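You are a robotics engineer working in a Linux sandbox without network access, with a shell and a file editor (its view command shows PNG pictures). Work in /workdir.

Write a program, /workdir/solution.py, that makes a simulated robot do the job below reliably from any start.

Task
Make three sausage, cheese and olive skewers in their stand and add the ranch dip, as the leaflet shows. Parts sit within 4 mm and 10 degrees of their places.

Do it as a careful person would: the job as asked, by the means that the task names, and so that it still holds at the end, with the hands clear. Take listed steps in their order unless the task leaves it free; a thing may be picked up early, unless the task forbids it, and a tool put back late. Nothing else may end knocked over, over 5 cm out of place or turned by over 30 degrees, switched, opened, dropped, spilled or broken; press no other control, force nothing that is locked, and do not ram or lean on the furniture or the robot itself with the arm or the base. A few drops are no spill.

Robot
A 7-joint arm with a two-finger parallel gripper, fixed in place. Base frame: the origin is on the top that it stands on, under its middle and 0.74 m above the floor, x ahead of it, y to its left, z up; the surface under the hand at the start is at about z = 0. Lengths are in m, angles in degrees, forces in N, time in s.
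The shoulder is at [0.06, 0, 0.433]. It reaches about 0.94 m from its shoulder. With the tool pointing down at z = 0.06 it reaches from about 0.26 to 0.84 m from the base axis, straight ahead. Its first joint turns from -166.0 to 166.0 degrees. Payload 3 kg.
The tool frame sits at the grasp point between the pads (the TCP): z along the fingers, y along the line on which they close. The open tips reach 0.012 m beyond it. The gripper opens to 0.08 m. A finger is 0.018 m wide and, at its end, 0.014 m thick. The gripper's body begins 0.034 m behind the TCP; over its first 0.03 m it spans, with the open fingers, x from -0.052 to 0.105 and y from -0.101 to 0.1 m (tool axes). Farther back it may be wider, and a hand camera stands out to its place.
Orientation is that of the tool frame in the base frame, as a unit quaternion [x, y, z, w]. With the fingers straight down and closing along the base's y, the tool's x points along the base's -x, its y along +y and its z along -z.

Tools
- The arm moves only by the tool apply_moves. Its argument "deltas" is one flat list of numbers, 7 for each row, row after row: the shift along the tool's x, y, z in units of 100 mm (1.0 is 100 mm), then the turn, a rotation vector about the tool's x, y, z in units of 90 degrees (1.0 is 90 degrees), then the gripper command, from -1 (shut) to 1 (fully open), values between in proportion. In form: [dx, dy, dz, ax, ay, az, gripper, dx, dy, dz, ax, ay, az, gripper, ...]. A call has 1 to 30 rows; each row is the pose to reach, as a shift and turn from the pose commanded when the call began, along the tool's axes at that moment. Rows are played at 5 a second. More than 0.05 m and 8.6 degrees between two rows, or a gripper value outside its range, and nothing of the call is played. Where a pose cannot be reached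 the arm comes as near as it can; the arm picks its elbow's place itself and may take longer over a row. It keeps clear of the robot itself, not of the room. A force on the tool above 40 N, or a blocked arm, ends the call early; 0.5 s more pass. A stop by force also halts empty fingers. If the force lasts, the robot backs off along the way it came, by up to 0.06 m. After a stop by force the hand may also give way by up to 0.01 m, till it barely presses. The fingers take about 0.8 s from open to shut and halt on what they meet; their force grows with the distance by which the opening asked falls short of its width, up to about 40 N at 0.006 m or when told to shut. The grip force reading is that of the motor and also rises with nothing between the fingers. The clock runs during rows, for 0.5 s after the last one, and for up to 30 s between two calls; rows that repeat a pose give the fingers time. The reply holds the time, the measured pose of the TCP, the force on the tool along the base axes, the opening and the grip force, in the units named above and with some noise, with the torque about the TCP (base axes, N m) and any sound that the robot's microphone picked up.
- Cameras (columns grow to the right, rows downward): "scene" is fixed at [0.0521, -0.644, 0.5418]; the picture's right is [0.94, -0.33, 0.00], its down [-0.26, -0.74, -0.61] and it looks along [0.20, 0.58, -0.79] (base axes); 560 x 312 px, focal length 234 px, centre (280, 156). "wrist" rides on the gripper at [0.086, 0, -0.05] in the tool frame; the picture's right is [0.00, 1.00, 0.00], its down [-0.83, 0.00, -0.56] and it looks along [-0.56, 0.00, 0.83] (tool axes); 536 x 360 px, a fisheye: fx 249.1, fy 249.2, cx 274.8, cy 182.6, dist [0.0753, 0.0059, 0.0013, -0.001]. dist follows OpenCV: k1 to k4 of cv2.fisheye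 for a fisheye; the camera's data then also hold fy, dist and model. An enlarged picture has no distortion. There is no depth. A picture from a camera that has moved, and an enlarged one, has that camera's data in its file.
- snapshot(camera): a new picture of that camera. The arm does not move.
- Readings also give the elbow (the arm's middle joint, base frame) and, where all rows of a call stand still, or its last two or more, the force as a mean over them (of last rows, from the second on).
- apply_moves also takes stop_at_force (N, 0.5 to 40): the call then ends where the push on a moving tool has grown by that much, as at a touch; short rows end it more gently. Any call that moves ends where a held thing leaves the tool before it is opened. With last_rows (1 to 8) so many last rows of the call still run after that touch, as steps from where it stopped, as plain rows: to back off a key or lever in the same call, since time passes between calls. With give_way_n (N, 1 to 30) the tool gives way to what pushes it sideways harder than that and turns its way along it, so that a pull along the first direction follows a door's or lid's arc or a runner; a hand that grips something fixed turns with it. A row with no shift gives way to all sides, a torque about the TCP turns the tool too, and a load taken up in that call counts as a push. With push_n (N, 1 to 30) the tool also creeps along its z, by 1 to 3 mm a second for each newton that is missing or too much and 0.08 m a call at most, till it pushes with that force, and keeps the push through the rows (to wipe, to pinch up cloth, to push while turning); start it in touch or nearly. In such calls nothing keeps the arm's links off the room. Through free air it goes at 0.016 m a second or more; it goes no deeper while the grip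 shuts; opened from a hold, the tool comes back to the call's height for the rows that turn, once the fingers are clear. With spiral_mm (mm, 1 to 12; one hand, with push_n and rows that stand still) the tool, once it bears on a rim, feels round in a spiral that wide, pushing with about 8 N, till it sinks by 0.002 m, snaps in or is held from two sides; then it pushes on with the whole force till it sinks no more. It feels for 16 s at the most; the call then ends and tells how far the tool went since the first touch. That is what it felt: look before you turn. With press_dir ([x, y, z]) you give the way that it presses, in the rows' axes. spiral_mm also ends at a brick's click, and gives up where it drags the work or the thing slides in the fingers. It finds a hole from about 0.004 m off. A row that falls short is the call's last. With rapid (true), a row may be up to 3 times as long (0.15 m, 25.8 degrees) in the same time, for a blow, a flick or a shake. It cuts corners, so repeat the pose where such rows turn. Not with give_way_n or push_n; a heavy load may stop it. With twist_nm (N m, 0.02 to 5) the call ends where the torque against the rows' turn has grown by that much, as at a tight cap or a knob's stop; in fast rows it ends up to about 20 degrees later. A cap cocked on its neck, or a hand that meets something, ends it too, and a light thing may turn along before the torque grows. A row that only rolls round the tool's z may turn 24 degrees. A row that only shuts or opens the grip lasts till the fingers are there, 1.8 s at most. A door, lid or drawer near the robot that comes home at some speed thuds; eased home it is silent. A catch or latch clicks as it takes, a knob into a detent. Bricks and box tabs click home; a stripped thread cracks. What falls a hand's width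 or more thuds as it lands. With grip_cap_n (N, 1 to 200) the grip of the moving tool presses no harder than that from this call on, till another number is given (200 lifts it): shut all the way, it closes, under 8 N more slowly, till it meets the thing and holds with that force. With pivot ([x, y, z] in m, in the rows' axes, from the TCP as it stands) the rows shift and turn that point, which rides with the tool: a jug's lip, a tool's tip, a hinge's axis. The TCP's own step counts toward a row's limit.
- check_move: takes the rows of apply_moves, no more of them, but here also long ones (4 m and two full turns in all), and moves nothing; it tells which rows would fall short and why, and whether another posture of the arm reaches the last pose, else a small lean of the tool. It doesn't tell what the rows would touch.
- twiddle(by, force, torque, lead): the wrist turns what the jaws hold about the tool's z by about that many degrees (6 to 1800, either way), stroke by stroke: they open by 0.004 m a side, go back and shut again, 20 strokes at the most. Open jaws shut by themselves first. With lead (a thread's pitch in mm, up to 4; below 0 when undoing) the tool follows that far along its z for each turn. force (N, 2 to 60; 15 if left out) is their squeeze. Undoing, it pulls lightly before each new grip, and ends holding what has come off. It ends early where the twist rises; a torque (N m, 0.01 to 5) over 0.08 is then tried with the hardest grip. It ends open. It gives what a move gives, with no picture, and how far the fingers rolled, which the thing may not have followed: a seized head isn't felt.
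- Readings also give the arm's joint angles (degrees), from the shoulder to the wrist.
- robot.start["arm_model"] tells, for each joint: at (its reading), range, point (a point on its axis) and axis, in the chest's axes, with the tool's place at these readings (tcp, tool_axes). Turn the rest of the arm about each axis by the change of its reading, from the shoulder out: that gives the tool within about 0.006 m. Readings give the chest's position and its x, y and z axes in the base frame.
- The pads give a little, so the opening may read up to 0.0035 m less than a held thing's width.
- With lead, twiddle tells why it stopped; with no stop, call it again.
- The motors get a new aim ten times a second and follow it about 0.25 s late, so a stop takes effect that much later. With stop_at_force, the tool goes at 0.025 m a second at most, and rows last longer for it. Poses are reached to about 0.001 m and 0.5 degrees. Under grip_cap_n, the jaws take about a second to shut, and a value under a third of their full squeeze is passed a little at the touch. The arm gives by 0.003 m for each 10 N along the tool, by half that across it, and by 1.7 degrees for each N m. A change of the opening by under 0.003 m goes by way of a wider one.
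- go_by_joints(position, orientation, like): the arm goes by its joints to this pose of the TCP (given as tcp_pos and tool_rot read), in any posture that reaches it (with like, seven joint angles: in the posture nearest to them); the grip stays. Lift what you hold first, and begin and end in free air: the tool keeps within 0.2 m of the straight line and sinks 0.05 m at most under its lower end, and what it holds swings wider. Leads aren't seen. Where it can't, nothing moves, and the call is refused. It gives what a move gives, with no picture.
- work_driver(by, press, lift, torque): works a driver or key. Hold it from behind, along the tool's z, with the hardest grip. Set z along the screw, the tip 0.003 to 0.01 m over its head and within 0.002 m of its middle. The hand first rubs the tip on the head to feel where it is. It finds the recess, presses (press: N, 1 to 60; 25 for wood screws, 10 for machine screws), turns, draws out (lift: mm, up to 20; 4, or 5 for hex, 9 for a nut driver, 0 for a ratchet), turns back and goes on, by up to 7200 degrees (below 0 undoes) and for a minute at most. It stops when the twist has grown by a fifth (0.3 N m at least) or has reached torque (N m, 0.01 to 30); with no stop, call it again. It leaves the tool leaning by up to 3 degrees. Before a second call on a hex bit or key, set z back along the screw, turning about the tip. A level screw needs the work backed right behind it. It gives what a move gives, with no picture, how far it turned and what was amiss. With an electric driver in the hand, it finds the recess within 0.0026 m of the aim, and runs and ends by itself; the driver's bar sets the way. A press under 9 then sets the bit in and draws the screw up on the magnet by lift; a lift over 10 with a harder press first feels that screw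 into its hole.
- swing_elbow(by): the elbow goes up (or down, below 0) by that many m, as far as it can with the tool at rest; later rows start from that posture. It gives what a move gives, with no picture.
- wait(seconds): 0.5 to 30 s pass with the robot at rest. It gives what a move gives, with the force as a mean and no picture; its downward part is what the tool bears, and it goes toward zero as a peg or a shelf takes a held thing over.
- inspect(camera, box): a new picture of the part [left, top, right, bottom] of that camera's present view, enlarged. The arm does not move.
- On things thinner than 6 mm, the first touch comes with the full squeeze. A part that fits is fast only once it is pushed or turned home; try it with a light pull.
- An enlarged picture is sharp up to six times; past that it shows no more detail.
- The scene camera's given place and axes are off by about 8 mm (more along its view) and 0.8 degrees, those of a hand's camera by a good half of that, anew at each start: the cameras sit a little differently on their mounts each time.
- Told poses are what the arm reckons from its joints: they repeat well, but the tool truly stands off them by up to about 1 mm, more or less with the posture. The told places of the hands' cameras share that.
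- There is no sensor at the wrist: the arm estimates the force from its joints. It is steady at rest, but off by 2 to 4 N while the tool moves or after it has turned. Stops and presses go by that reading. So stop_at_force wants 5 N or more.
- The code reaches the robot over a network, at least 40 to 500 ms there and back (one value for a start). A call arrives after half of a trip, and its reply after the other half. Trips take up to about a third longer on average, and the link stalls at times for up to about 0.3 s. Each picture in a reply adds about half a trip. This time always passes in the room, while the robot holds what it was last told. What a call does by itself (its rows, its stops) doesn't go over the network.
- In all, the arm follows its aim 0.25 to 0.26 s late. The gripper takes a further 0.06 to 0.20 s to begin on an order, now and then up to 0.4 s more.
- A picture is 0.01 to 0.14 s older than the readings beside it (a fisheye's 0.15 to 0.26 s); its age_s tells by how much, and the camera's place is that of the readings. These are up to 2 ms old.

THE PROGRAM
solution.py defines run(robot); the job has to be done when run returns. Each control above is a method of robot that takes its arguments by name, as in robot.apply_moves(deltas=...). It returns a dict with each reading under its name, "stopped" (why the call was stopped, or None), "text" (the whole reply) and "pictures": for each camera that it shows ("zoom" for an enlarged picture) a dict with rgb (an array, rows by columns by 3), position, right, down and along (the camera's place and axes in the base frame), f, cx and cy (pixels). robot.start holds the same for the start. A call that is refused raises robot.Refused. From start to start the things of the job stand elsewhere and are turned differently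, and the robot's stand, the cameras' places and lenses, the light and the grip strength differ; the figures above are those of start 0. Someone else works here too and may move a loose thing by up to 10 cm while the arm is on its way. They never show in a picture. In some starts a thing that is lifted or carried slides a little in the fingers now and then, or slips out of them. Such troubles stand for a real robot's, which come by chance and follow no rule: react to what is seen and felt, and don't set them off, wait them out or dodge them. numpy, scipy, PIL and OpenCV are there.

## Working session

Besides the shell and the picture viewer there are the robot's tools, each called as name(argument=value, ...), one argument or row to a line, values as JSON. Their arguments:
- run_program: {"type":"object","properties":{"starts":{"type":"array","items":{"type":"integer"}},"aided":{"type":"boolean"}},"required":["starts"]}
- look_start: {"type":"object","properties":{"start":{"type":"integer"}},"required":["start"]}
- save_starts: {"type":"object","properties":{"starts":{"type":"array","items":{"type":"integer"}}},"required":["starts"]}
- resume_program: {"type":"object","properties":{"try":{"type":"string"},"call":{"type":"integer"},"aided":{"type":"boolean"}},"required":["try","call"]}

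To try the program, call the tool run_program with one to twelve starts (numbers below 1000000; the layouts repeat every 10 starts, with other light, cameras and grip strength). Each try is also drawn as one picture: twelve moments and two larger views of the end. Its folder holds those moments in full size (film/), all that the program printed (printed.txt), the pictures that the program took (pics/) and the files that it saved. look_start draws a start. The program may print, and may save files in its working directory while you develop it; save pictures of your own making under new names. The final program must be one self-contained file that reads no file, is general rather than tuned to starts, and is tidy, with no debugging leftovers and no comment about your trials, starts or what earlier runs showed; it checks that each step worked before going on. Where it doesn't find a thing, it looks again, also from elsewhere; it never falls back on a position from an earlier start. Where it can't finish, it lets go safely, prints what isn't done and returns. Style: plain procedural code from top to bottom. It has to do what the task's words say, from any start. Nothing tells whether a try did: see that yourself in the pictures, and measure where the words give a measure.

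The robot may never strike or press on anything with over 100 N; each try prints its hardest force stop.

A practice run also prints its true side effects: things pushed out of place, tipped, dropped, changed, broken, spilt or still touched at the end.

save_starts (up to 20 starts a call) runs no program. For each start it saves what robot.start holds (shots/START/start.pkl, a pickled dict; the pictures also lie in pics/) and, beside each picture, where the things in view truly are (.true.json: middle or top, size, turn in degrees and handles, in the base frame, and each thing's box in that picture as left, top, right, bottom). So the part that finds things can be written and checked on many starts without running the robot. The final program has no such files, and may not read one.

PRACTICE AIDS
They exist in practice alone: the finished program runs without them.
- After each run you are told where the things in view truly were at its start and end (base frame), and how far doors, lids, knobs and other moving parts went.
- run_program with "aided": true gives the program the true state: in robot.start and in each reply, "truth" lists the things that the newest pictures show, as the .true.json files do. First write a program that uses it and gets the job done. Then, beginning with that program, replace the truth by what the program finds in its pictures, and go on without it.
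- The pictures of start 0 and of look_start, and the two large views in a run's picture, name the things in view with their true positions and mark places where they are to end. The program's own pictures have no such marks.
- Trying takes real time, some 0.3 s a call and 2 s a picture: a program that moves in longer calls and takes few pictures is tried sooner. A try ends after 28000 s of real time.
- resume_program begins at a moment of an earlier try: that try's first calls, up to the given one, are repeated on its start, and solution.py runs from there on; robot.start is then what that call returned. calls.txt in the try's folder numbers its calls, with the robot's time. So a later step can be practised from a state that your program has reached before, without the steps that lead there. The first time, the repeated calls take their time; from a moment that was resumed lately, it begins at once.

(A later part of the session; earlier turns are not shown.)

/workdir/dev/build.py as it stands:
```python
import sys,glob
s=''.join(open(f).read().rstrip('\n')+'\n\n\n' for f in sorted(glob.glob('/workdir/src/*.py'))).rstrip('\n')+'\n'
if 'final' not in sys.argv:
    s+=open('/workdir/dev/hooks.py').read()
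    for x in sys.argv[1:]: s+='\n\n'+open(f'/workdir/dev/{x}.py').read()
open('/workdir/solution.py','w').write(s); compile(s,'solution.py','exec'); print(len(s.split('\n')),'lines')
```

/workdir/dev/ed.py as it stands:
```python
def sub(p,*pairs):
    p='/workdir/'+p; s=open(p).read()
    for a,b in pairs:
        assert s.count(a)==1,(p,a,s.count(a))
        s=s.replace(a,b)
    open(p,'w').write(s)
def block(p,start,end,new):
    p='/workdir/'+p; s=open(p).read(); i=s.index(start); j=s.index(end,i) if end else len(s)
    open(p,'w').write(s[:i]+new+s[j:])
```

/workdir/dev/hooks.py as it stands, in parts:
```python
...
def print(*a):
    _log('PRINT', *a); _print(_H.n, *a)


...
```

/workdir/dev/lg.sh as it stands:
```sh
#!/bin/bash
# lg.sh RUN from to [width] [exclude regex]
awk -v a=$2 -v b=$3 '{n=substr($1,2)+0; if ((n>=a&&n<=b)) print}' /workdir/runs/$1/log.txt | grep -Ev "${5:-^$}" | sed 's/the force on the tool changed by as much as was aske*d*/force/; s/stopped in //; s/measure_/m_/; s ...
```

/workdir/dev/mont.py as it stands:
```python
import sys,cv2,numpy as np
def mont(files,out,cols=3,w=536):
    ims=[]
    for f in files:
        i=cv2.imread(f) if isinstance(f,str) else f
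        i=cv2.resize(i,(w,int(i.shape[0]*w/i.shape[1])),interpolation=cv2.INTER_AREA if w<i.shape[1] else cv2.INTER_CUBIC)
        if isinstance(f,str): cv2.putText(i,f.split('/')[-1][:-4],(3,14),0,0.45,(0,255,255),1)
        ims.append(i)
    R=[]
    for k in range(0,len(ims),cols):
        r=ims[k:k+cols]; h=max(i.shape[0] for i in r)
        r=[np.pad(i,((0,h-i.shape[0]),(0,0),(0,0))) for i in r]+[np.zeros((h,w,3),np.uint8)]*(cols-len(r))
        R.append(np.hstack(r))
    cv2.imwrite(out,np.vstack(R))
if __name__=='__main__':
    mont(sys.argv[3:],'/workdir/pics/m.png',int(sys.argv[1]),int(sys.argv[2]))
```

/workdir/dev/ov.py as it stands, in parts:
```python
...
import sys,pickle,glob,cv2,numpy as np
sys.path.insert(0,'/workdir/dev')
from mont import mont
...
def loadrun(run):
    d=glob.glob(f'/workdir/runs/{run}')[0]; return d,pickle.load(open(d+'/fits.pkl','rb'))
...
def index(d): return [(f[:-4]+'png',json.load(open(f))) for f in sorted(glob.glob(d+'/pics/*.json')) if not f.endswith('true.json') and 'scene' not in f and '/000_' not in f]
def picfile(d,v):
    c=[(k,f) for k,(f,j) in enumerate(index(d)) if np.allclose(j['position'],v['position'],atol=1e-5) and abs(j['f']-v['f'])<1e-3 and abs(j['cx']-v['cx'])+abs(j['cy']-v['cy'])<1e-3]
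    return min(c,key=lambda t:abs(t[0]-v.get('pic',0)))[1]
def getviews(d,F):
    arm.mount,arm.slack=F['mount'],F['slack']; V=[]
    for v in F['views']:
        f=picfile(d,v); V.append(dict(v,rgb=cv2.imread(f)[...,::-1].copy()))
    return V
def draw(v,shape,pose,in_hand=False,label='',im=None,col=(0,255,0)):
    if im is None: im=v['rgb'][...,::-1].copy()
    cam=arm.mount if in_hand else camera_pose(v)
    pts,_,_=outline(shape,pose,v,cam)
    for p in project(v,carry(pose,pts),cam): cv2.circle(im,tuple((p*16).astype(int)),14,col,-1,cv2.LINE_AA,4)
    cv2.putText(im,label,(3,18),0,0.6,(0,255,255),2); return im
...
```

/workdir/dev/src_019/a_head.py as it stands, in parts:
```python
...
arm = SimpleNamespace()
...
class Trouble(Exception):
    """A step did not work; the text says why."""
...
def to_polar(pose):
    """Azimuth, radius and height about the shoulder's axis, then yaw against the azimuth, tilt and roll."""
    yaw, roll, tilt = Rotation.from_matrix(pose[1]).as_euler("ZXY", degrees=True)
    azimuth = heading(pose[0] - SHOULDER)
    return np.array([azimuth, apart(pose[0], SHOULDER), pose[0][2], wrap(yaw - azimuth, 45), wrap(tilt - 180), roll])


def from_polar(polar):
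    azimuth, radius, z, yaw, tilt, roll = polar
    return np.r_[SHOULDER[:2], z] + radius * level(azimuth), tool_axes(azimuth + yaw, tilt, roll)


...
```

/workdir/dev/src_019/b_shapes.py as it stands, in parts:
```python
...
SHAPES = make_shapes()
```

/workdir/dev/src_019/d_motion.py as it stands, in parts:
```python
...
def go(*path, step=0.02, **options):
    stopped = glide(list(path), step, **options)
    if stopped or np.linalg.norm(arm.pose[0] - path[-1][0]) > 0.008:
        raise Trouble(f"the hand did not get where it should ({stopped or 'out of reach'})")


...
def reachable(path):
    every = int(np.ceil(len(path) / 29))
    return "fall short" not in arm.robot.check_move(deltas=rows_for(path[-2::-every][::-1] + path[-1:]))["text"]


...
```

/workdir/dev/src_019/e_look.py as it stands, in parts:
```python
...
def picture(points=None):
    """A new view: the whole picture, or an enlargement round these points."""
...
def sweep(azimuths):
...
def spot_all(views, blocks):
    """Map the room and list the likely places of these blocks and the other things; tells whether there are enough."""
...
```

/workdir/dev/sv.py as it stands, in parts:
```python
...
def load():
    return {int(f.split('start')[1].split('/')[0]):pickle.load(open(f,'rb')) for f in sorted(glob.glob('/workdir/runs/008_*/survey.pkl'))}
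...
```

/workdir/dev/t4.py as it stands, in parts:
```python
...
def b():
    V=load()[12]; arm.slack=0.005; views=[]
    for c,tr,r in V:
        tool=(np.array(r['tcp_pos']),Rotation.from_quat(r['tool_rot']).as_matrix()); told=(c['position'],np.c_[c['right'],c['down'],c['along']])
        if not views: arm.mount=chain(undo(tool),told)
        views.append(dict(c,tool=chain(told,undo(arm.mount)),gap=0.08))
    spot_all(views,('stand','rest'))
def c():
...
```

save_starts(
  starts=[36],
)

```text
shots/36: start.pkl, pics/000_scene.true.json, pics/000_wrist.true.json
```

```bash
cd /workdir && grep -n -A14 "^def sweep" dev/src_015/e_look.py; grep -A8 "^def survey" dev/src_015/e_look.py; head -5 runs/015_start26/printed.txt | cut -c1-200; head -8 runs/015_start26/log.txt | cut -c1-200; python3 - <<'E'
import pickle,json
d=pickle.load(open('/workdir/shots/36/start.pkl','rb')); print(d['tcp_pos'],d['joint angles'], d['arm_model']['range'])
print(json.load(open('/workdir/runs/015_start26/pics/003_wrist.json'))['position'] if 0 else '')
E
ls runs/015_start26/pics | head -12; python3 dev/mont.py 2 700 shots/36/pics/000_scene.png shots/36/pics/000_wrist.png
```

```text
72:def sweep(azimuths):
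73-    views = []
74-    for azimuth in azimuths:
75-        start, end = to_polar(arm.aim), np.array([azimuth, 0.39, 0.33, 0, 26, 0])
76-        raised = np.r_[start[:2], max(start[2], end[2]), start[3:]]
77-        go(*[from_polar(start + (raised - start) * share) for share in np.linspace(0, 1, 4)],
78-           *[from_polar(raised + (end - raised) * share) for share in np.linspace(0, 1, 20)], step=0.04)
79-        views.append(picture())
80-    return views
81-
82-
83-def spot_all(views, blocks):
84-    """Map the room and list the likely places of these blocks and the other things; tells whether there are enough."""
85-    world.table_colour = table_colour(views)
86-    for view in views:
def survey():
    """Look over the table on both sides of the hand, and farther round while things are missing."""
    middle = np.clip(to_polar(arm.aim)[0], -50, 50)
    side = 1 if middle < 0 else -1
    views = sweep(middle + side * np.arange(-75, 76, 25))
    if not spot_all(views, ("stand", "rest")):
        views += sweep(side * np.arange(side * middle + 100, 131, 25))
        spot_all(views, ("stand", "rest"))
    if world.stand is None:
60 Trying again: the pick did not go into the socket.
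80 Trying again: the pick did not go into the socket.
127 Trying again: the pick did not go into the socket.
416 Trying again: the olive is not where it was.
462 Trying again: there is no room to put the pot in its place.
[34 87s] calibrated True [  2.    1.4 -14.9] [ 0.51 -0.71  0.2 ]
[34 87s] things [('rest', 0.288, 0.162), ('pick', 0.249, 0.156), ('pick', 0.288, 0.162), ('pick', 0.328, 0.168), ('sausage', 0.305, 0.435), ('sausage', 0.162, 0.387), ('sausage', 0.042, 0.26), ('chees
[35 105s]   BY JOINTS [  54.    6.    1.  171.    1.   -7. -181.] [58.6, 6.6, -5.3, 171.0, -7.3, -7.7, -174.8] [0.253 0.278 0.168]
[39 114s] fit#12 measure_block rest s=0.73 at [0.2879 0.1627 0.0117] d=1.2 yaw 8 tilt 0.0 err [-0.1 -0.3 -1.3] true yaw 8.0 tilt 0
[40 114s] fit#14 fit_pick tip s=0.49 at [0.328  0.1667 0.0564] d=0.1 yaw 8 tilt 2.1 err [-0.  -0.3 -1.6] true yaw 8.0 tilt 2
[40 114s] GRASPS pick [0.328 0.167 0.056] 40 [[8.227, 10.0, 0.0], [23.227, 10.0, 0.0]]
[43 119s] fit#16 fit_pick tip s=0.48 at [0.3283 0.1669 0.0557] d=0.1 yaw 8 tilt 2.0 err [ 0.3 -0.1 -2.3] true yaw 8.0 tilt 2
[43 119s] fit#17 take tip s=0.55 at [0.3282 0.167  0.0557] d=0.1 yaw 8 tilt 2.0 err [ 0.2 -0.  -2.3] true yaw 8.0 tilt 2
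[0.2294, 0.4685, 0.3535] [68.7, -2.7, 1.4, 134.1, 0.1, 48.6, 70.1] [[-164.0, 164.0], [-99.0, 99.0], [-164.0, 164.0], [6.0, 174.0], [-164.0, 164.0], [-33.0, 179.0], [-209.0, 119.0]]

000_scene.json
000_scene.png
000_wrist.json
000_wrist.png
002_wrist.json
002_wrist.png
005_wrist.json
005_wrist.png
007_wrist.json
007_wrist.png
010_wrist.json
010_wrist.png
```

View /workdir/pics/m.png

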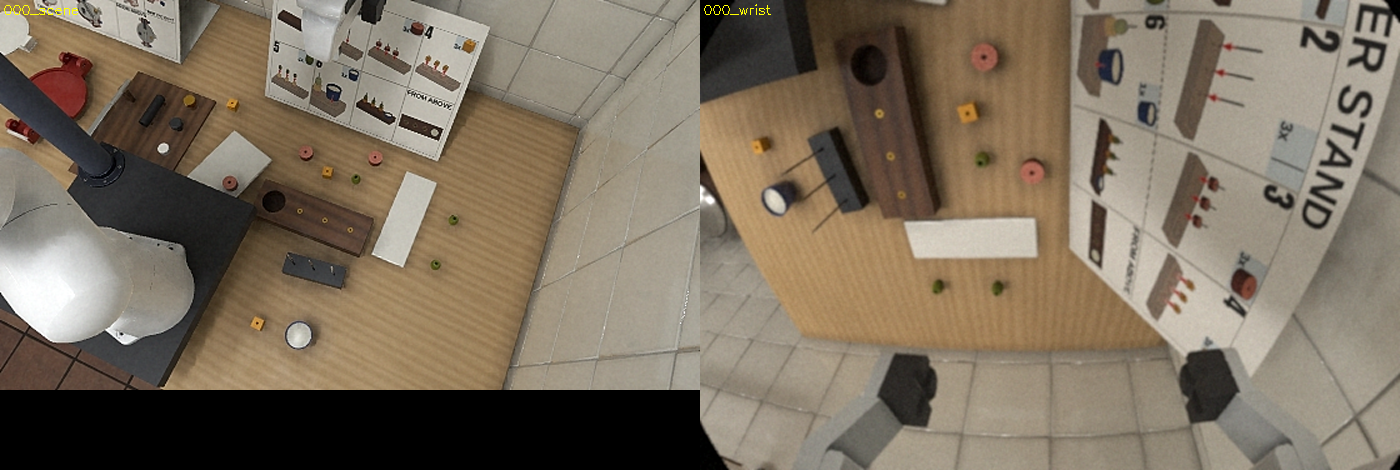

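```bash
cd /workdir && python3 - <<'E'
import sys; sys.path.insert(0,'dev')
from ed import *
block('src/e_look.py','def sweep','def spot_all','''def sweep(azimuths):
    """Views from high above the table, at those of these azimuths that the arm can reach."""
    views = []
    for azimuth in azimuths:
        start, end = to_polar(arm.aim), np.array([azimuth, 0.39, 0.33, 0, 26, 0])
        raised = np.r_[start[:2], max(start[2], end[2]), start[3:]]
        path = [from_polar(a + (b - a) * share) for a, b, count in ((start, raised, 4), (raised, end, 20)) for share in np.linspace(0, 1, count)]
        if reachable(path):
            go(*path, step=0.04)
            views.append(picture())
    return views


''')
sub('src/e_look.py',
('''    if not spot_all(views, ("stand", "rest")):''','''    if not views:
        raise Trouble("there is no place to look from")
    if not spot_all(views, ("stand", "rest")):'''))
E
python3 dev/build.py; grep -c "stop:" runs/019_start3*/log.txt; grep -h "stop:" runs/019_start30/log.txt | cut -c1-200 | head -20; grep -h "cpu" runs/019*/log.txt
```

```text
1824 lines
runs/019_start30/log.txt:4
runs/019_start31/log.txt:7
runs/019_start35/log.txt:5
runs/019_start36/log.txt:0
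runs/019_start39/log.txt:2
[61 146s]   stop: stopped in row 21: the force on the tool changed by as much as was ask [0.4205, -0.385, 0.0941] F [-0.6, -2.2, -0.7] gap 0.0028
[88 193s]   stop: stopped in row 21: the force on the tool changed by as much as was ask [0.3656, -0.3869, 0.0934] F [-2.0, 0.3, 0.8] gap 0.0028
[89 195s]   stop: stopped in row 5: the force on the tool changed by as much as was aske [0.3656, -0.3869, 0.0934] F [-0.9, -0.2, 0.1] gap 0.0028
[114 238s]   stop: stopped in row 21: the force on the tool changed by as much as was ask [0.311, -0.3888, 0.0944] F [1.1, 0.5, 0.4] gap 0.0028
[445 833s] cpu 178 joints [-78.6, 5.5, 23.3, 140.9, -6.9, 43.7, -10.4]
[438 770s] cpu 182 joints [-2.4, -7.5, 3.0, 156.8, 0.3, 40.6, -0.8]
[442 776s] cpu 182 joints [-54.4, -4.9, 4.0, 157.0, -21.3, 26.3, -88.9]
[20 17s] cpu 0 joints [156.3, -4.9, -36.7, 136.2, -0.7, 71.1, 6.2]
[445 750s] cpu 159 joints [-114.4, -6.2, 13.6, 155.9, -9.3, 37.1, -37.5]
```

View /workdir/runs/019_start30/film.png

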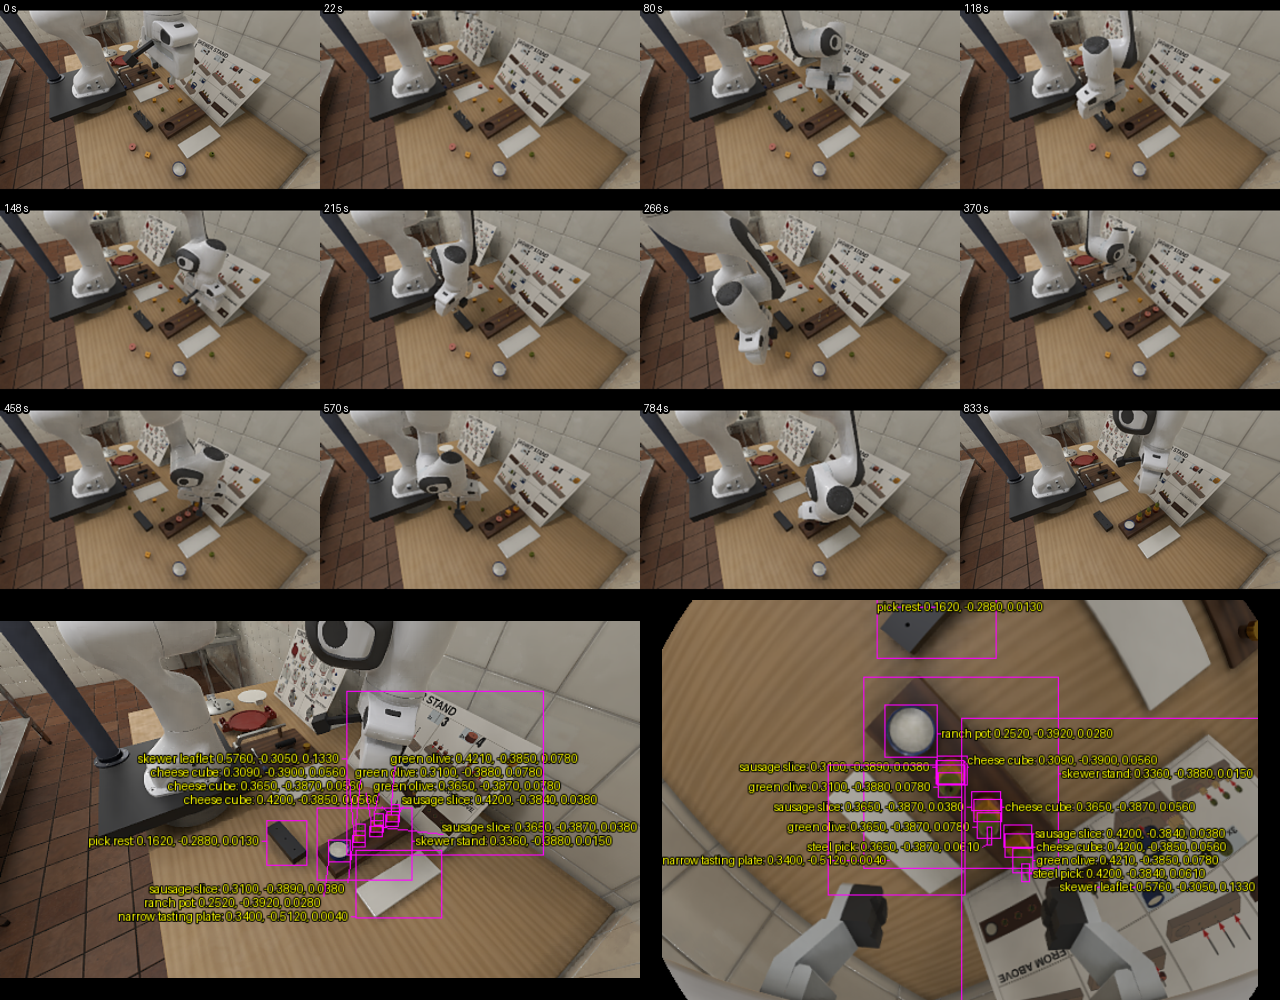

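run_program(
  starts=[32,33,34,36,37,38],
  aided=true,
)

```text
start 32: the program ran to its end; ended at 828 s after 453 calls; force stops 0; side effects: none; picture: runs/021_start32/film.png
truly, at the start (base frame, m): skewer stand middle [0.387, -0.317, 0.015], turned -90.0 degrees; sausage slice middle [0.14, -0.171, 0.008], turned 16.0 degrees; cheese cube middle [0.295, -0.351, 0.01], turned -64.0 degrees; green olive middle [0.128, -0.312, 0.012], turned 88.0 degrees; steel pick middle [0.195, -0.274, 0.058], turned -97.0 degrees; sausage slice middle [0.251, -0.111, 0.015], turned -129.0 degrees; cheese cube middle [0.256, -0.434, 0.01], turned 72.0 degrees; green olive middle [0.434, -0.48, 0.019], turned -174.0 degrees; steel pick middle [0.19, -0.313, 0.058], turned -97.0 degrees; sausage slice middle [0.293, -0.279, 0.008], turned -5.0 degrees; cheese cube middle [0.267, -0.163, 0.017], turned -176.0 degrees; green olive middle [0.393, -0.459, 0.01], turned 3.0 degrees; steel pick middle [0.185, -0.353, 0.058], turned -97.0 degrees; ranch pot middle [0.273, -0.601, 0.02], turned -125.0 degrees; pick rest middle [0.192, -0.313, 0.013], turned -97.0 degrees; skewer leaflet middle [0.57, -0.297, 0.133], turned -92.0 degrees
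truly, at the end (base frame, m): skewer stand middle [0.386, -0.317, 0.015], turned -90.0 degrees; sausage slice middle [0.386, -0.342, 0.038], turned -110.0 degrees; cheese cube middle [0.387, -0.232, 0.056], turned -90.0 degrees; green olive middle [0.385, -0.288, 0.078], turned 43.0 degrees; steel pick middle [0.385, -0.342, 0.061], turned -151.0 degrees; sausage slice middle [0.386, -0.287, 0.038], turned 52.0 degrees; cheese cube middle [0.385, -0.343, 0.056], turned 179.0 degrees; green olive middle [0.388, -0.231, 0.078], turned -143.0 degrees; steel pick middle [0.385, -0.287, 0.061], turned -46.0 degrees; sausage slice middle [0.386, -0.232, 0.038], turned -51.0 degrees; cheese cube middle [0.385, -0.287, 0.056], turned -180.0 degrees; green olive middle [0.393, -0.459, 0.01], turned 3.0 degrees; steel pick middle [0.387, -0.232, 0.061], turned -1.0 degrees; ranch pot middle [0.273, -0.601, 0.02], turned -125.0 degrees; narrow tasting plate middle [0.34, -0.512, 0.004], turned -90.0 degrees; skewer leaflet middle [0.57, -0.297, 0.133], turned -92.0 degrees
312 Trouble: there is no room to grasp the olive.
378 Trouble: there is no room to grasp the olive.
384 Trouble: there is no room to grasp the olive.
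390 Trouble: there is no room to grasp the olive.
395 Trouble: there is no room to grasp the olive.
401 Trouble: there is no room to grasp the olive.
407 Trouble: there is no room to grasp the olive.
412 Trouble: there is no room to grasp the olive.
418 Trouble: there is no room to grasp the olive.
424 Trouble: there is no room to grasp the olive.
429 Trouble: there is no room to grasp the olive.
435 Trouble: there is no room to grasp the olive.
441 Trouble: there is no room to grasp the olive.
446 Trouble: there is no room to grasp the olive.
452 Trouble: there is no room to grasp the olive.
453 Not in place: olive, pot.

start 33: the program ran to its end; ended at 724 s after 431 calls; force stops 0; side effects: none; picture: runs/021_start33/film.png
truly, at the start (base frame, m): skewer stand middle [0.441, 0.045, 0.015], turned 50.0 degrees; sausage slice middle [0.241, 0.024, 0.015], turned -77.0 degrees; cheese cube middle [0.544, -0.059, 0.01], turned -79.0 degrees; green olive middle [0.482, -0.336, 0.012], turned -126.0 degrees; steel pick middle [0.291, -0.098, 0.058], turned -30.0 degrees; sausage slice middle [0.42, 0.185, 0.008], turned -148.0 degrees; cheese cube middle [0.566, -0.018, 0.01], turned -168.0 degrees; green olive middle [0.499, -0.014, 0.012], turned -146.0 degrees; steel pick middle [0.325, -0.118, 0.058], turned -30.0 degrees; sausage slice middle [0.376, 0.13, 0.015], turned 158.0 degrees; cheese cube middle [0.283, 0.089, 0.017], turned 100.0 degrees; green olive middle [0.507, -0.106, 0.012], turned 168.0 degrees; steel pick middle [0.36, -0.138, 0.058], turned -30.0 degrees; ranch pot middle [0.354, -0.254, 0.02], turned 26.0 degrees; skewer leaflet middle [0.639, 0.186, 0.133], turned -45.0 degrees; brass thumb screw middle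 [0.262, 0.297, 0.024], turned 135.0 degrees
truly, at the end (base frame, m): skewer stand middle [0.441, 0.045, 0.015], turned 50.0 degrees; sausage slice middle [0.422, 0.022, 0.038], turned -56.0 degrees; cheese cube middle [0.457, 0.064, 0.056], turned -40.0 degrees; green olive middle [0.458, 0.064, 0.078], turned -62.0 degrees; steel pick middle [0.457, 0.064, 0.061], turned -23.0 degrees; sausage slice middle [0.458, 0.064, 0.038], turned -83.0 degrees; cheese cube middle [0.387, -0.021, 0.056], turned -39.0 degrees; green olive middle [0.388, -0.02, 0.078], turned 173.0 degrees; steel pick middle [0.422, 0.022, 0.061], turned 64.0 degrees; sausage slice middle [0.387, -0.02, 0.038], turned 73.0 degrees; cheese cube middle [0.423, 0.023, 0.056], turned 48.0 degrees; green olive middle [0.422, 0.022, 0.078], turned 112.0 degrees; steel pick middle [0.387, -0.02, 0.061], turned 5.0 degrees; ranch pot middle [0.494, 0.109, 0.028], turned 76.0 degrees; long tasting plate middle [0.289, 0.087, 0.004], turned -53.0 degrees; pick rest middle [0.327, -0.116, 0.013], turned -30.0 degrees
431 The three skewers and the dip are in the stand.

start 34: the program ran to its end; ended at 773 s after 443 calls; force stops 0; side effects: none; picture: runs/021_start34/film.png
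truly, at the start (base frame, m): skewer stand middle [0.338, -0.334, 0.015], turned -97.0 degrees; sausage slice middle [0.097, -0.293, 0.008], turned 157.0 degrees; cheese cube middle [0.442, -0.09, 0.01], turned 36.0 degrees; green olive middle [0.203, -0.468, 0.012], turned 146.0 degrees; sausage slice middle [0.43, -0.23, 0.008], turned -98.0 degrees; cheese cube middle [0.442, -0.377, 0.01], turned 145.0 degrees; green olive middle [0.23, -0.281, 0.012], turned -120.0 degrees; sausage slice middle [0.261, -0.105, 0.015], turned 169.0 degrees; cheese cube middle [0.185, -0.174, 0.017], turned -155.0 degrees; green olive middle [0.391, -0.611, 0.012], turned -167.0 degrees; ranch pot middle [0.139, -0.557, 0.02], turned -168.0 degrees; brass thumb screw middle [0.395, 0.025, 0.024], turned 90.0 degrees; skewer leaflet middle [0.583, -0.307, 0.133], turned -90.0 degrees; lifting knob middle [0.335, 0.025, 0.023], turned 90.0 degrees; long tasting plate middle [0.262, -0.117, 0.004], turned -88.0 degrees; lever grip middle [0.347, 0.098, 0.019], turned -90.0 degrees
truly, at the end (base frame, m): skewer stand middle [0.338, -0.334, 0.015], turned -98.0 degrees; sausage slice middle [0.334, -0.359, 0.038], turned 105.0 degrees; cheese cube middle [0.335, -0.358, 0.056], turned -7.0 degrees; green olive middle [0.342, -0.304, 0.078], turned 95.0 degrees; steel pick middle [0.334, -0.358, 0.061], turned -80.0 degrees; sausage slice middle [0.349, -0.25, 0.038], turned -136.0 degrees; cheese cube middle [0.348, -0.249, 0.056], turned 84.0 degrees; green olive middle [0.348, -0.249, 0.078], turned 144.0 degrees; sausage slice middle [0.342, -0.304, 0.038], turned 178.0 degrees; cheese cube middle [0.341, -0.304, 0.056], turned 169.0 degrees; green olive middle [0.334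, -0.359, 0.078], turned 80.0 degrees; steel pick middle [0.348, -0.249, 0.061], turned -7.0 degrees; ranch pot middle [0.327, -0.416, 0.028], turned -160.0 degrees; pick rest middle [0.166, -0.286, 0.013], turned -90.0 degrees; skewer leaflet middle [0.583, -0.307, 0.133], turned -90.0 degrees; long tasting plate middle [0.262, -0.117, 0.004], turned -88.0 degrees
443 The three skewers and the dip are in the stand.

start 36: the program ran to its end; ended at 797 s after 433 calls; force stops 0; side effects: none; picture: runs/021_start36/film.png
truly, at the start (base frame, m): skewer stand middle [0.237, 0.26, 0.015], turned -178.0 degrees; sausage slice middle [0.047, 0.26, 0.015], turned 66.0 degrees; cheese cube middle [0.233, 0.029, 0.01], turned 1.0 degrees; green olive middle [0.505, 0.371, 0.012], turned -116.0 degrees; steel pick middle [0.249, 0.156, 0.058], turned 8.0 degrees; sausage slice middle [0.304, 0.438, 0.008], turned -40.0 degrees; cheese cube middle [0.224, 0.366, 0.01], turned -78.0 degrees; green olive middle [0.286, 0.376, 0.012], turned 171.0 degrees; steel pick middle [0.289, 0.161, 0.058], turned 8.0 degrees; sausage slice middle [0.161, 0.391, 0.008], turned 20.0 degrees; cheese cube middle [-0.043, 0.434, 0.01], turned 5.0 degrees; green olive middle [0.503, 0.269, 0.012], turned 106.0 degrees; steel pick middle [0.328, 0.167, 0.058], turned 8.0 degrees; ranch pot middle [0.316, 0.039, 0.02], turned -69.0 degrees; skewer leaflet middle [0.22, 0.584, 0.133], turned 0.0 degrees; narrow tasting plate middle [0.412, 0.34, 0.004], turned 0.0 degrees
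truly, at the end (base frame, m): skewer stand middle [0.237, 0.261, 0.015], turned -178.0 degrees; sausage slice middle [0.212, 0.26, 0.038], turned 84.0 degrees; cheese cube middle [0.268, 0.262, 0.056], turned 90.0 degrees; green olive middle [0.213, 0.26, 0.078], turned -52.0 degrees; steel pick middle [0.212, 0.26, 0.061], turned 90.0 degrees; sausage slice middle [0.267, 0.262, 0.038], turned 7.0 degrees; cheese cube middle [0.323, 0.263, 0.056], turned -88.0 degrees; green olive middle [0.322, 0.263, 0.078], turned 114.0 degrees; steel pick middle [0.268, 0.262, 0.061], turned 123.0 degrees; sausage slice middle [0.322, 0.263, 0.038], turned -37.0 degrees; cheese cube middle [0.212, 0.259, 0.056], turned -88.0 degrees; green olive middle [0.269, 0.263, 0.078], turned -132.0 degrees; steel pick middle [0.322, 0.264, 0.061], turned 77.0 degrees; ranch pot middle [0.154, 0.259, 0.028], turned -6.0 degrees; pick rest middle [0.288, 0.163, 0.013], turned 8.0 degrees; narrow tasting plate middle [0.412, 0.34, 0.004], turned 0.0 degrees
433 The three skewers and the dip are in the stand.

start 37: the program ran to its end; ended at 690 s after 429 calls; force stops 0; side effects: none; picture: runs/021_start37/film.png
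truly, at the start (base frame, m): skewer stand middle [0.325, -0.27, 0.015], turned -90.0 degrees; sausage slice middle [0.415, -0.176, 0.008], turned -153.0 degrees; cheese cube middle [0.408, -0.372, 0.01], turned 152.0 degrees; green olive middle [0.416, -0.586, 0.012], turned 40.0 degrees; steel pick middle [0.173, -0.252, 0.058], turned -93.0 degrees; sausage slice middle [0.083, -0.238, 0.008], turned 26.0 degrees; cheese cube middle [0.407, -0.247, 0.01], turned 135.0 degrees; green olive middle [0.136, -0.198, 0.012], turned 112.0 degrees; steel pick middle [0.171, -0.292, 0.058], turned -93.0 degrees; sausage slice middle [0.245, -0.306, 0.008], turned -125.0 degrees; cheese cube middle [0.23, -0.179, 0.01], turned -153.0 degrees; green olive middle [0.055, -0.454, 0.012], turned 98.0 degrees; steel pick middle [0.169, -0.332, 0.058], turned -93.0 degrees; ranch pot middle [0.18, -0.413, 0.02], turned 53.0 degrees; pick rest middle [0.173, -0.292, 0.013], turned -93.0 degrees; narrow tasting plate middle [0.34, -0.462, 0.004], turned -90.0 degrees
truly, at the end (base frame, m): skewer stand middle [0.325, -0.27, 0.015], turned -90.0 degrees; sausage slice middle [0.325, -0.24, 0.038], turned -93.0 degrees; cheese cube middle [0.324, -0.294, 0.056], turned 89.0 degrees; green olive middle [0.324, -0.295, 0.078], turned -22.0 degrees; steel pick middle [0.325, -0.294, 0.061], turned -92.0 degrees; sausage slice middle [0.324, -0.294, 0.038], turned -67.0 degrees; cheese cube middle [0.326, -0.184, 0.056], turned 89.0 degrees; green olive middle [0.325, -0.185, 0.078], turned -171.0 degrees; steel pick middle [0.325, -0.24, 0.061], turned -60.0 degrees; sausage slice middle [0.326, -0.185, 0.038], turned -64.0 degrees; cheese cube middle [0.324, -0.241, 0.056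], turned -90.0 degrees; green olive middle [0.326, -0.24, 0.078], turned 158.0 degrees; steel pick middle [0.325, -0.185, 0.061], turned -30.0 degrees; ranch pot middle [0.325, -0.352, 0.028], turned 86.0 degrees; pick rest middle [0.173, -0.292, 0.013], turned -93.0 degrees; long tasting plate middle [0.305, -0.055, 0.004], turned -90.0 degrees
429 The three skewers and the dip are in the stand.

start 38: the program ran to its end; ended at 768 s after 448 calls; force stops 0; side effects: none; picture: runs/021_start38/film.png
truly, at the start (base frame, m): skewer stand middle [0.325, -0.32, 0.015], turned -90.0 degrees; sausage slice middle [0.25, -0.23, 0.008], turned -132.0 degrees; cheese cube middle [0.408, -0.367, 0.01], turned 105.0 degrees; green olive middle [0.146, -0.497, 0.012], turned -87.0 degrees; steel pick middle [0.171, -0.258, 0.058], turned -86.0 degrees; sausage slice middle [0.08, -0.312, 0.008], turned -179.0 degrees; cheese cube middle [0.226, -0.37, 0.01], turned 98.0 degrees; green olive middle [0.44, -0.439, 0.012], turned -29.0 degrees; steel pick middle [0.174, -0.298, 0.058], turned -86.0 degrees; sausage slice middle [0.447, -0.21, 0.008], turned -136.0 degrees; cheese cube middle [0.448, -0.394, 0.01], turned -179.0 degrees; green olive middle [0.15, -0.4, 0.012], turned -162.0 degrees; steel pick middle [0.176, -0.338, 0.058], turned -86.0 degrees; ranch pot middle [0.059, -0.448, 0.02], turned -157.0 degrees; pick rest middle [0.176, -0.298, 0.013], turned -86.0 degrees; skewer leaflet middle [0.584, -0.32, 0.133], turned -90.0 degrees
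truly, at the end (base frame, m): skewer stand middle [0.325, -0.32, 0.015], turned -90.0 degrees; sausage slice middle [0.325, -0.235, 0.038], turned 164.0 degrees; cheese cube middle [0.324, -0.234, 0.056], turned 179.0 degrees; green olive middle [0.324, -0.347, 0.078], turned -176.0 degrees; steel pick middle [0.325, -0.346, 0.061], turned -74.0 degrees; sausage slice middle [0.325, -0.345, 0.038], turned -179.0 degrees; cheese cube middle [0.325, -0.345, 0.056], turned 0.0 degrees; green olive middle [0.324, -0.236, 0.078], turned -104.0 degrees; steel pick middle [0.325, -0.29, 0.061], turned -60.0 degrees; sausage slice middle [0.326, -0.29, 0.038], turned -177.0 degrees; cheese cube middle [0.325, -0.29, 0.056], turned 89.0 degrees; green olive middle [0.324, -0.291, 0.078], turned -148.0 degrees; steel pick middle [0.325, -0.235, 0.061], turned 0.0 degrees; ranch pot middle [0.324, -0.402, 0.028], turned -157.0 degrees; pick rest middle [0.174, -0.298, 0.013], turned -87.0 degrees; long tasting plate middle [0.305, -0.105, 0.004], turned -90.0 degrees
254 Trouble: the cheese is not where it was.
448 The three skewers and the dip are in the stand.
```

```bash
cd /workdir && dev/lg.sh 021_start32 305 313 190; dev/lg.sh 021_start32 372 385 190;  ls runs/012_start22; grep -n -i "olive" runs/012_start22/printed.txt | head -30 | cut -c1-170; python3 - <<'E'
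import sys; sys.path.insert(0,'/workdir/dev')
from ov import *
d,P=loadrun('021_start32')
F=[F for F in P['fits'] if F['kind']=='olive' and F['views'][0]['call']>372][-1]
v=getviews(d,F)[0]; c=v['call']
fs=sorted(glob.glob(d+'/pics/*wrist.png')); k=[f for f,j in index(d)].index(picfile(d,v))
mont([draw(v,SHAPES['olive'],F['out'][0]),cv2.imread(index(d)[k-1][0])],'/workdir/pics/m.png',2,700)
print(F['out'][0], [t for t in v['truth'] if 'olive' in t['name'] or 'plate' in t['name']])
E
```

```text
306 LET GO cheese [ 0.3851 -0.3415 0.0765] tcp z 0.0817
308 fit#197 fit_seated cheese s=0.62 at [ 0.3839 -0.3421 0.0555] d=1.5 t 0.7 err [-1.1 0.9 -0.5] tilt 0
312 fit#205 m_piece olive s=0.69 at [ 0.3926 -0.4577 0.009 ] d=0.0 t 97.5 err [-0.4 1.3 -1. ] tilt 97
312 GRASPS olive [ 0.393 -0.458 0.009] 0 []
312 PRINT Trouble: there is no room to grasp the olive.
372 LET GO olive [ 0.3853 -0.2862 0.0777] tcp z 0.0834
374 fit#245 fit_seated olive s=0.63 at [ 0.3843 -0.2864 0.0773] d=1.1 t 0.1 err [-0.7 1.6 -0.7] tilt 0
378 fit#253 m_piece olive s=0.70 at [ 0.3927 -0.458 0.0084] d=0.0 t 97.4 err [-0.3 1. -1.6] tilt 97
378 GRASPS olive [ 0.393 -0.458 0.008] 0 []
378 PRINT Trouble: there is no room to grasp the olive.
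380 BY JOINTS [-46. 31. -7. 122. -14. 28. -75.] [-45.9, 31.5, -6.5, 122.1, -14.3, 28.0, -74.6] [ 0.394 -0.454 0.145]
384 fit#261 m_piece olive s=0.73 at [ 0.3928 -0.4576 0.0091] d=0.0 t 97.5 err [-0.2 1.4 -0.9] tilt 97
384 GRASPS olive [ 0.393 -0.458 0.009] 0 []
384 PRINT Trouble: there is no room to grasp the olive.
calls.txt
film
film.png
fits.pkl
pics
printed.txt
solution.py
2:[34 75s] things [('rest', 0.191, -0.312), ('pick', 0.186, -0.352), ('pick', 0.191, -0.312), ('pick', 0.196, -0.272), ('sausage', 0.137, -0.17), ('sausage', 0.29, -0.278
180:[301 537s] fit#205 measure_piece olive s=0.66 at [ 0.3937 -0.4577  0.0084] d=0.0 yaw -90 tilt 97.6 err [ 0.7  1.3 -1.6] true yaw 3.0 tilt 97
181:[301 537s] GRASPS olive [ 0.394 -0.458  0.008] 1 [[75.217, -26.0, 0.004]]
182:[305 544s] fit#206 take olive s=0.60 at [ 0.394  -0.4576  0.0088] d=0.5 yaw -90 tilt 97.5 err [ 1.   1.4 -1.2] true yaw 3.0 tilt 97
183:[305 544s] fit#207 take olive s=0.73 at [ 0.394  -0.4576  0.0088] d=0.0 yaw -90 tilt 97.5 err [ 1.   1.4 -1.2] true yaw 3.0 tilt 97
184:[309 554s] fit#208 measure_held olive hand s=0.56 at [-0.0007 -0.0005  0.012 ] d=1.4 yaw -106 tilt 95.1 err [ 2.   0.7 -0.6] true yaw -6.0 tilt 96
185:[309 554s] fit#209 measure_held olive hand s=0.71 at [-0.0005  0.0007  0.0122] d=1.2 yaw -106 tilt 96.5 err [ 0.8  0.9 -0.9] true yaw -6.0 tilt 96
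186:[309 554s] fit#210 measure_held olive hand s=0.71 at [-0.0005  0.0007  0.0122] d=0.0 yaw -106 tilt 96.5 err [ 0.8  0.9 -0.9] true yaw -6.0 tilt 96
187:[316 573s] LET GO olive [ 0.1897 -0.332   0.0372] tcp z 0.0445
188:[322 582s] fit#218 measure_piece olive s=0.74 at [ 0.1909 -0.3332  0.0359] d=0.0 yaw 0 tilt 0.0 err [-0.1  0.8 -1.1] true yaw -166.0 tilt 180
189:[322 582s] GRASPS olive [ 0.191 -0.333  0.036] 40 [[285.0, -20.0, 0.0], [0.0, -20.0, 0.0]]
190:[326 589s] fit#219 take olive s=0.60 at [ 0.1908 -0.3332  0.0358] d=0.2 yaw 0 tilt 0.0 err [-0.2  0.8 -1.2] true yaw -166.0 tilt 180
191:[326 589s] fit#220 take olive s=0.66 at [ 0.1906 -0.3332  0.0358] d=0.2 yaw 0 tilt 0.0 err [-0.4  0.8 -1.2] true yaw -166.0 tilt 180
192:[330 599s] fit#221 measure_held olive hand s=0.72 at [0.     0.0008 0.0066] d=1.1 yaw -75 tilt 0.3 err [ 0.1  1.5 -0.6] true yaw -166.0 tilt 180
193:[330 599s] fit#222 measure_held olive hand s=0.72 at [0.     0.0008 0.0066] d=1.1 yaw -75 tilt 0.3 err [ 0.1  1.5 -0.6] true yaw -166.0 tilt 180
194:[330 599s] fit#223 measure_held olive hand s=0.72 at [0.     0.0008 0.0066] d=0.0 yaw -75 tilt 0.3 err [ 0.1  1.5 -0.6] true yaw -166.0 tilt 180
198:[342 617s] fit#227 measure_held olive hand s=0.72 at [0.0001 0.0008 0.0066] d=0.1 yaw 60 tilt 0.1 err [-0.5  0.7 -1.3] true yaw -31.0 tilt 180
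199:[342 617s] fit#228 measure_held olive hand s=0.72 at [0.0001 0.0008 0.0066] d=0.1 yaw 60 tilt 0.1 err [-0.5  0.7 -1.3] true yaw -31.0 tilt 180
200:[342 617s] fit#229 measure_held olive hand s=0.72 at [0.0001 0.0008 0.0066] d=0.0 yaw 60 tilt 0.1 err [-0.5  0.7 -1.3] true yaw -31.0 tilt 180
203:[346 629s] LET GO olive [ 0.3866 -0.2322  0.0775] tcp z 0.0837
204:[348 631s] fit#230 is_seated olive s=0.58 at [ 0.3873 -0.2323  0.0767] d=1.0 yaw -90 tilt 0.3 err [ 0.3  0.7 -1.3] true yaw -31.0 tilt 180
205:[352 637s] fit#238 measure_piece olive s=0.70 at [ 0.4345 -0.4789  0.0171] d=0.2 yaw 0 tilt 0.0 err [ 0.5  1.1 -1.9] true yaw -174.0 tilt 0
206:[352 637s] GRASPS olive [ 0.435 -0.479  0.017] 40 [[45.0, -20.0, 0.004], [15.0, -10.0, 0.004]]
207:[356 648s] fit#239 take olive s=0.57 at [ 0.4343 -0.4786  0.0182] d=1.1 yaw 0 tilt 0.0 err [ 0.3  1.4 -0.8] true yaw -174.0 tilt 0
208:[356 648s] fit#240 take olive s=0.57 at [ 0.4345 -0.4786  0.0182] d=0.2 yaw 0 tilt 0.0 err [ 0.5  1.4 -0.8] true yaw -174.0 tilt 0
209:[360 658s] fit#241 measure_held olive hand s=0.75 at [0.0022 0.0008 0.0105] d=0.9 yaw 45 tilt 0.3 err [-0.2  0.9 -0.6] true yaw -174.0 tilt 1
210:[360 658s] fit#242 measure_held olive hand s=0.74 at [0.0022 0.0008 0.0105] d=0.9 yaw 45 tilt 0.4 err [-0.2  0.9 -0.6] true yaw -174.0 tilt 1
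211:[360 658s] fit#243 measure_held olive hand s=0.75 at [0.0022 0.0008 0.0105] d=0.0 yaw 45 tilt 0.3 err [-0.2  0.9 -0.6] true yaw -174.0 tilt 1
215:[372 673s] fit#247 measure_held olive hand s=0.71 at [0.0022 0.0008 0.0105] d=0.1 yaw -60 tilt 0.3 err [-0.4  1.6 -0.4] true yaw 81.0 tilt 0
216:[372 673s] fit#248 measure_held olive hand s=0.71 at [0.0021 0.0008 0.0105] d=0.1 yaw -60 tilt 0.3 err [-0.4  1.6 -0.4] true yaw 81.0 tilt 0
(array([ 0.39284794, -0.45774701,  0.00895379]), array([[ 0.03492323, -0.99935614,  0.00822602],
       [-0.13215378,  0.00354087,  0.9912229 ],
       [-0.99061382, -0.0357038 , -0.13194503]])) [{'name': 'green olive', 'centre': [0.385, -0.288, 0.078], 'size': [0.021, 0.021, 0.024], 'yaw': 43.0, 'tilt': 0, 'foot_top_z': [0.066, 0.09]}, {'name': 'green olive', 'centre': [0.388, -0.231, 0.078], 'size': [0.021, 0.021, 0.024], 'yaw': -143.0, 'tilt': 0, 'foot_top_z': [0.066, 0.09]}, {'name': 'green olive', 'centre': [0.393, -0.459, 0.01], 'size': [0.021, 0.021, 0.024], 'yaw': 3.0, 'tilt': 97, 'foot_top_z': [-0.005, 0.025]}, {'name': 'narrow tasting plate', 'centre': [0.34, -0.512, 0.004], 'size': [0.07, 0.2, 0.007], 'yaw': -90.0, 'tilt': 0, 'foot_top_z': [0.0, 0.007]}, {'name': 'long tasting plate', 'centre': [0.335, -0.106, 0.004], 'size': [0.115, 0.2, 0.007], 'yaw': -79.0, 'tilt': 0, 'foot_top_z': [0.0, 0.007]}]
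```

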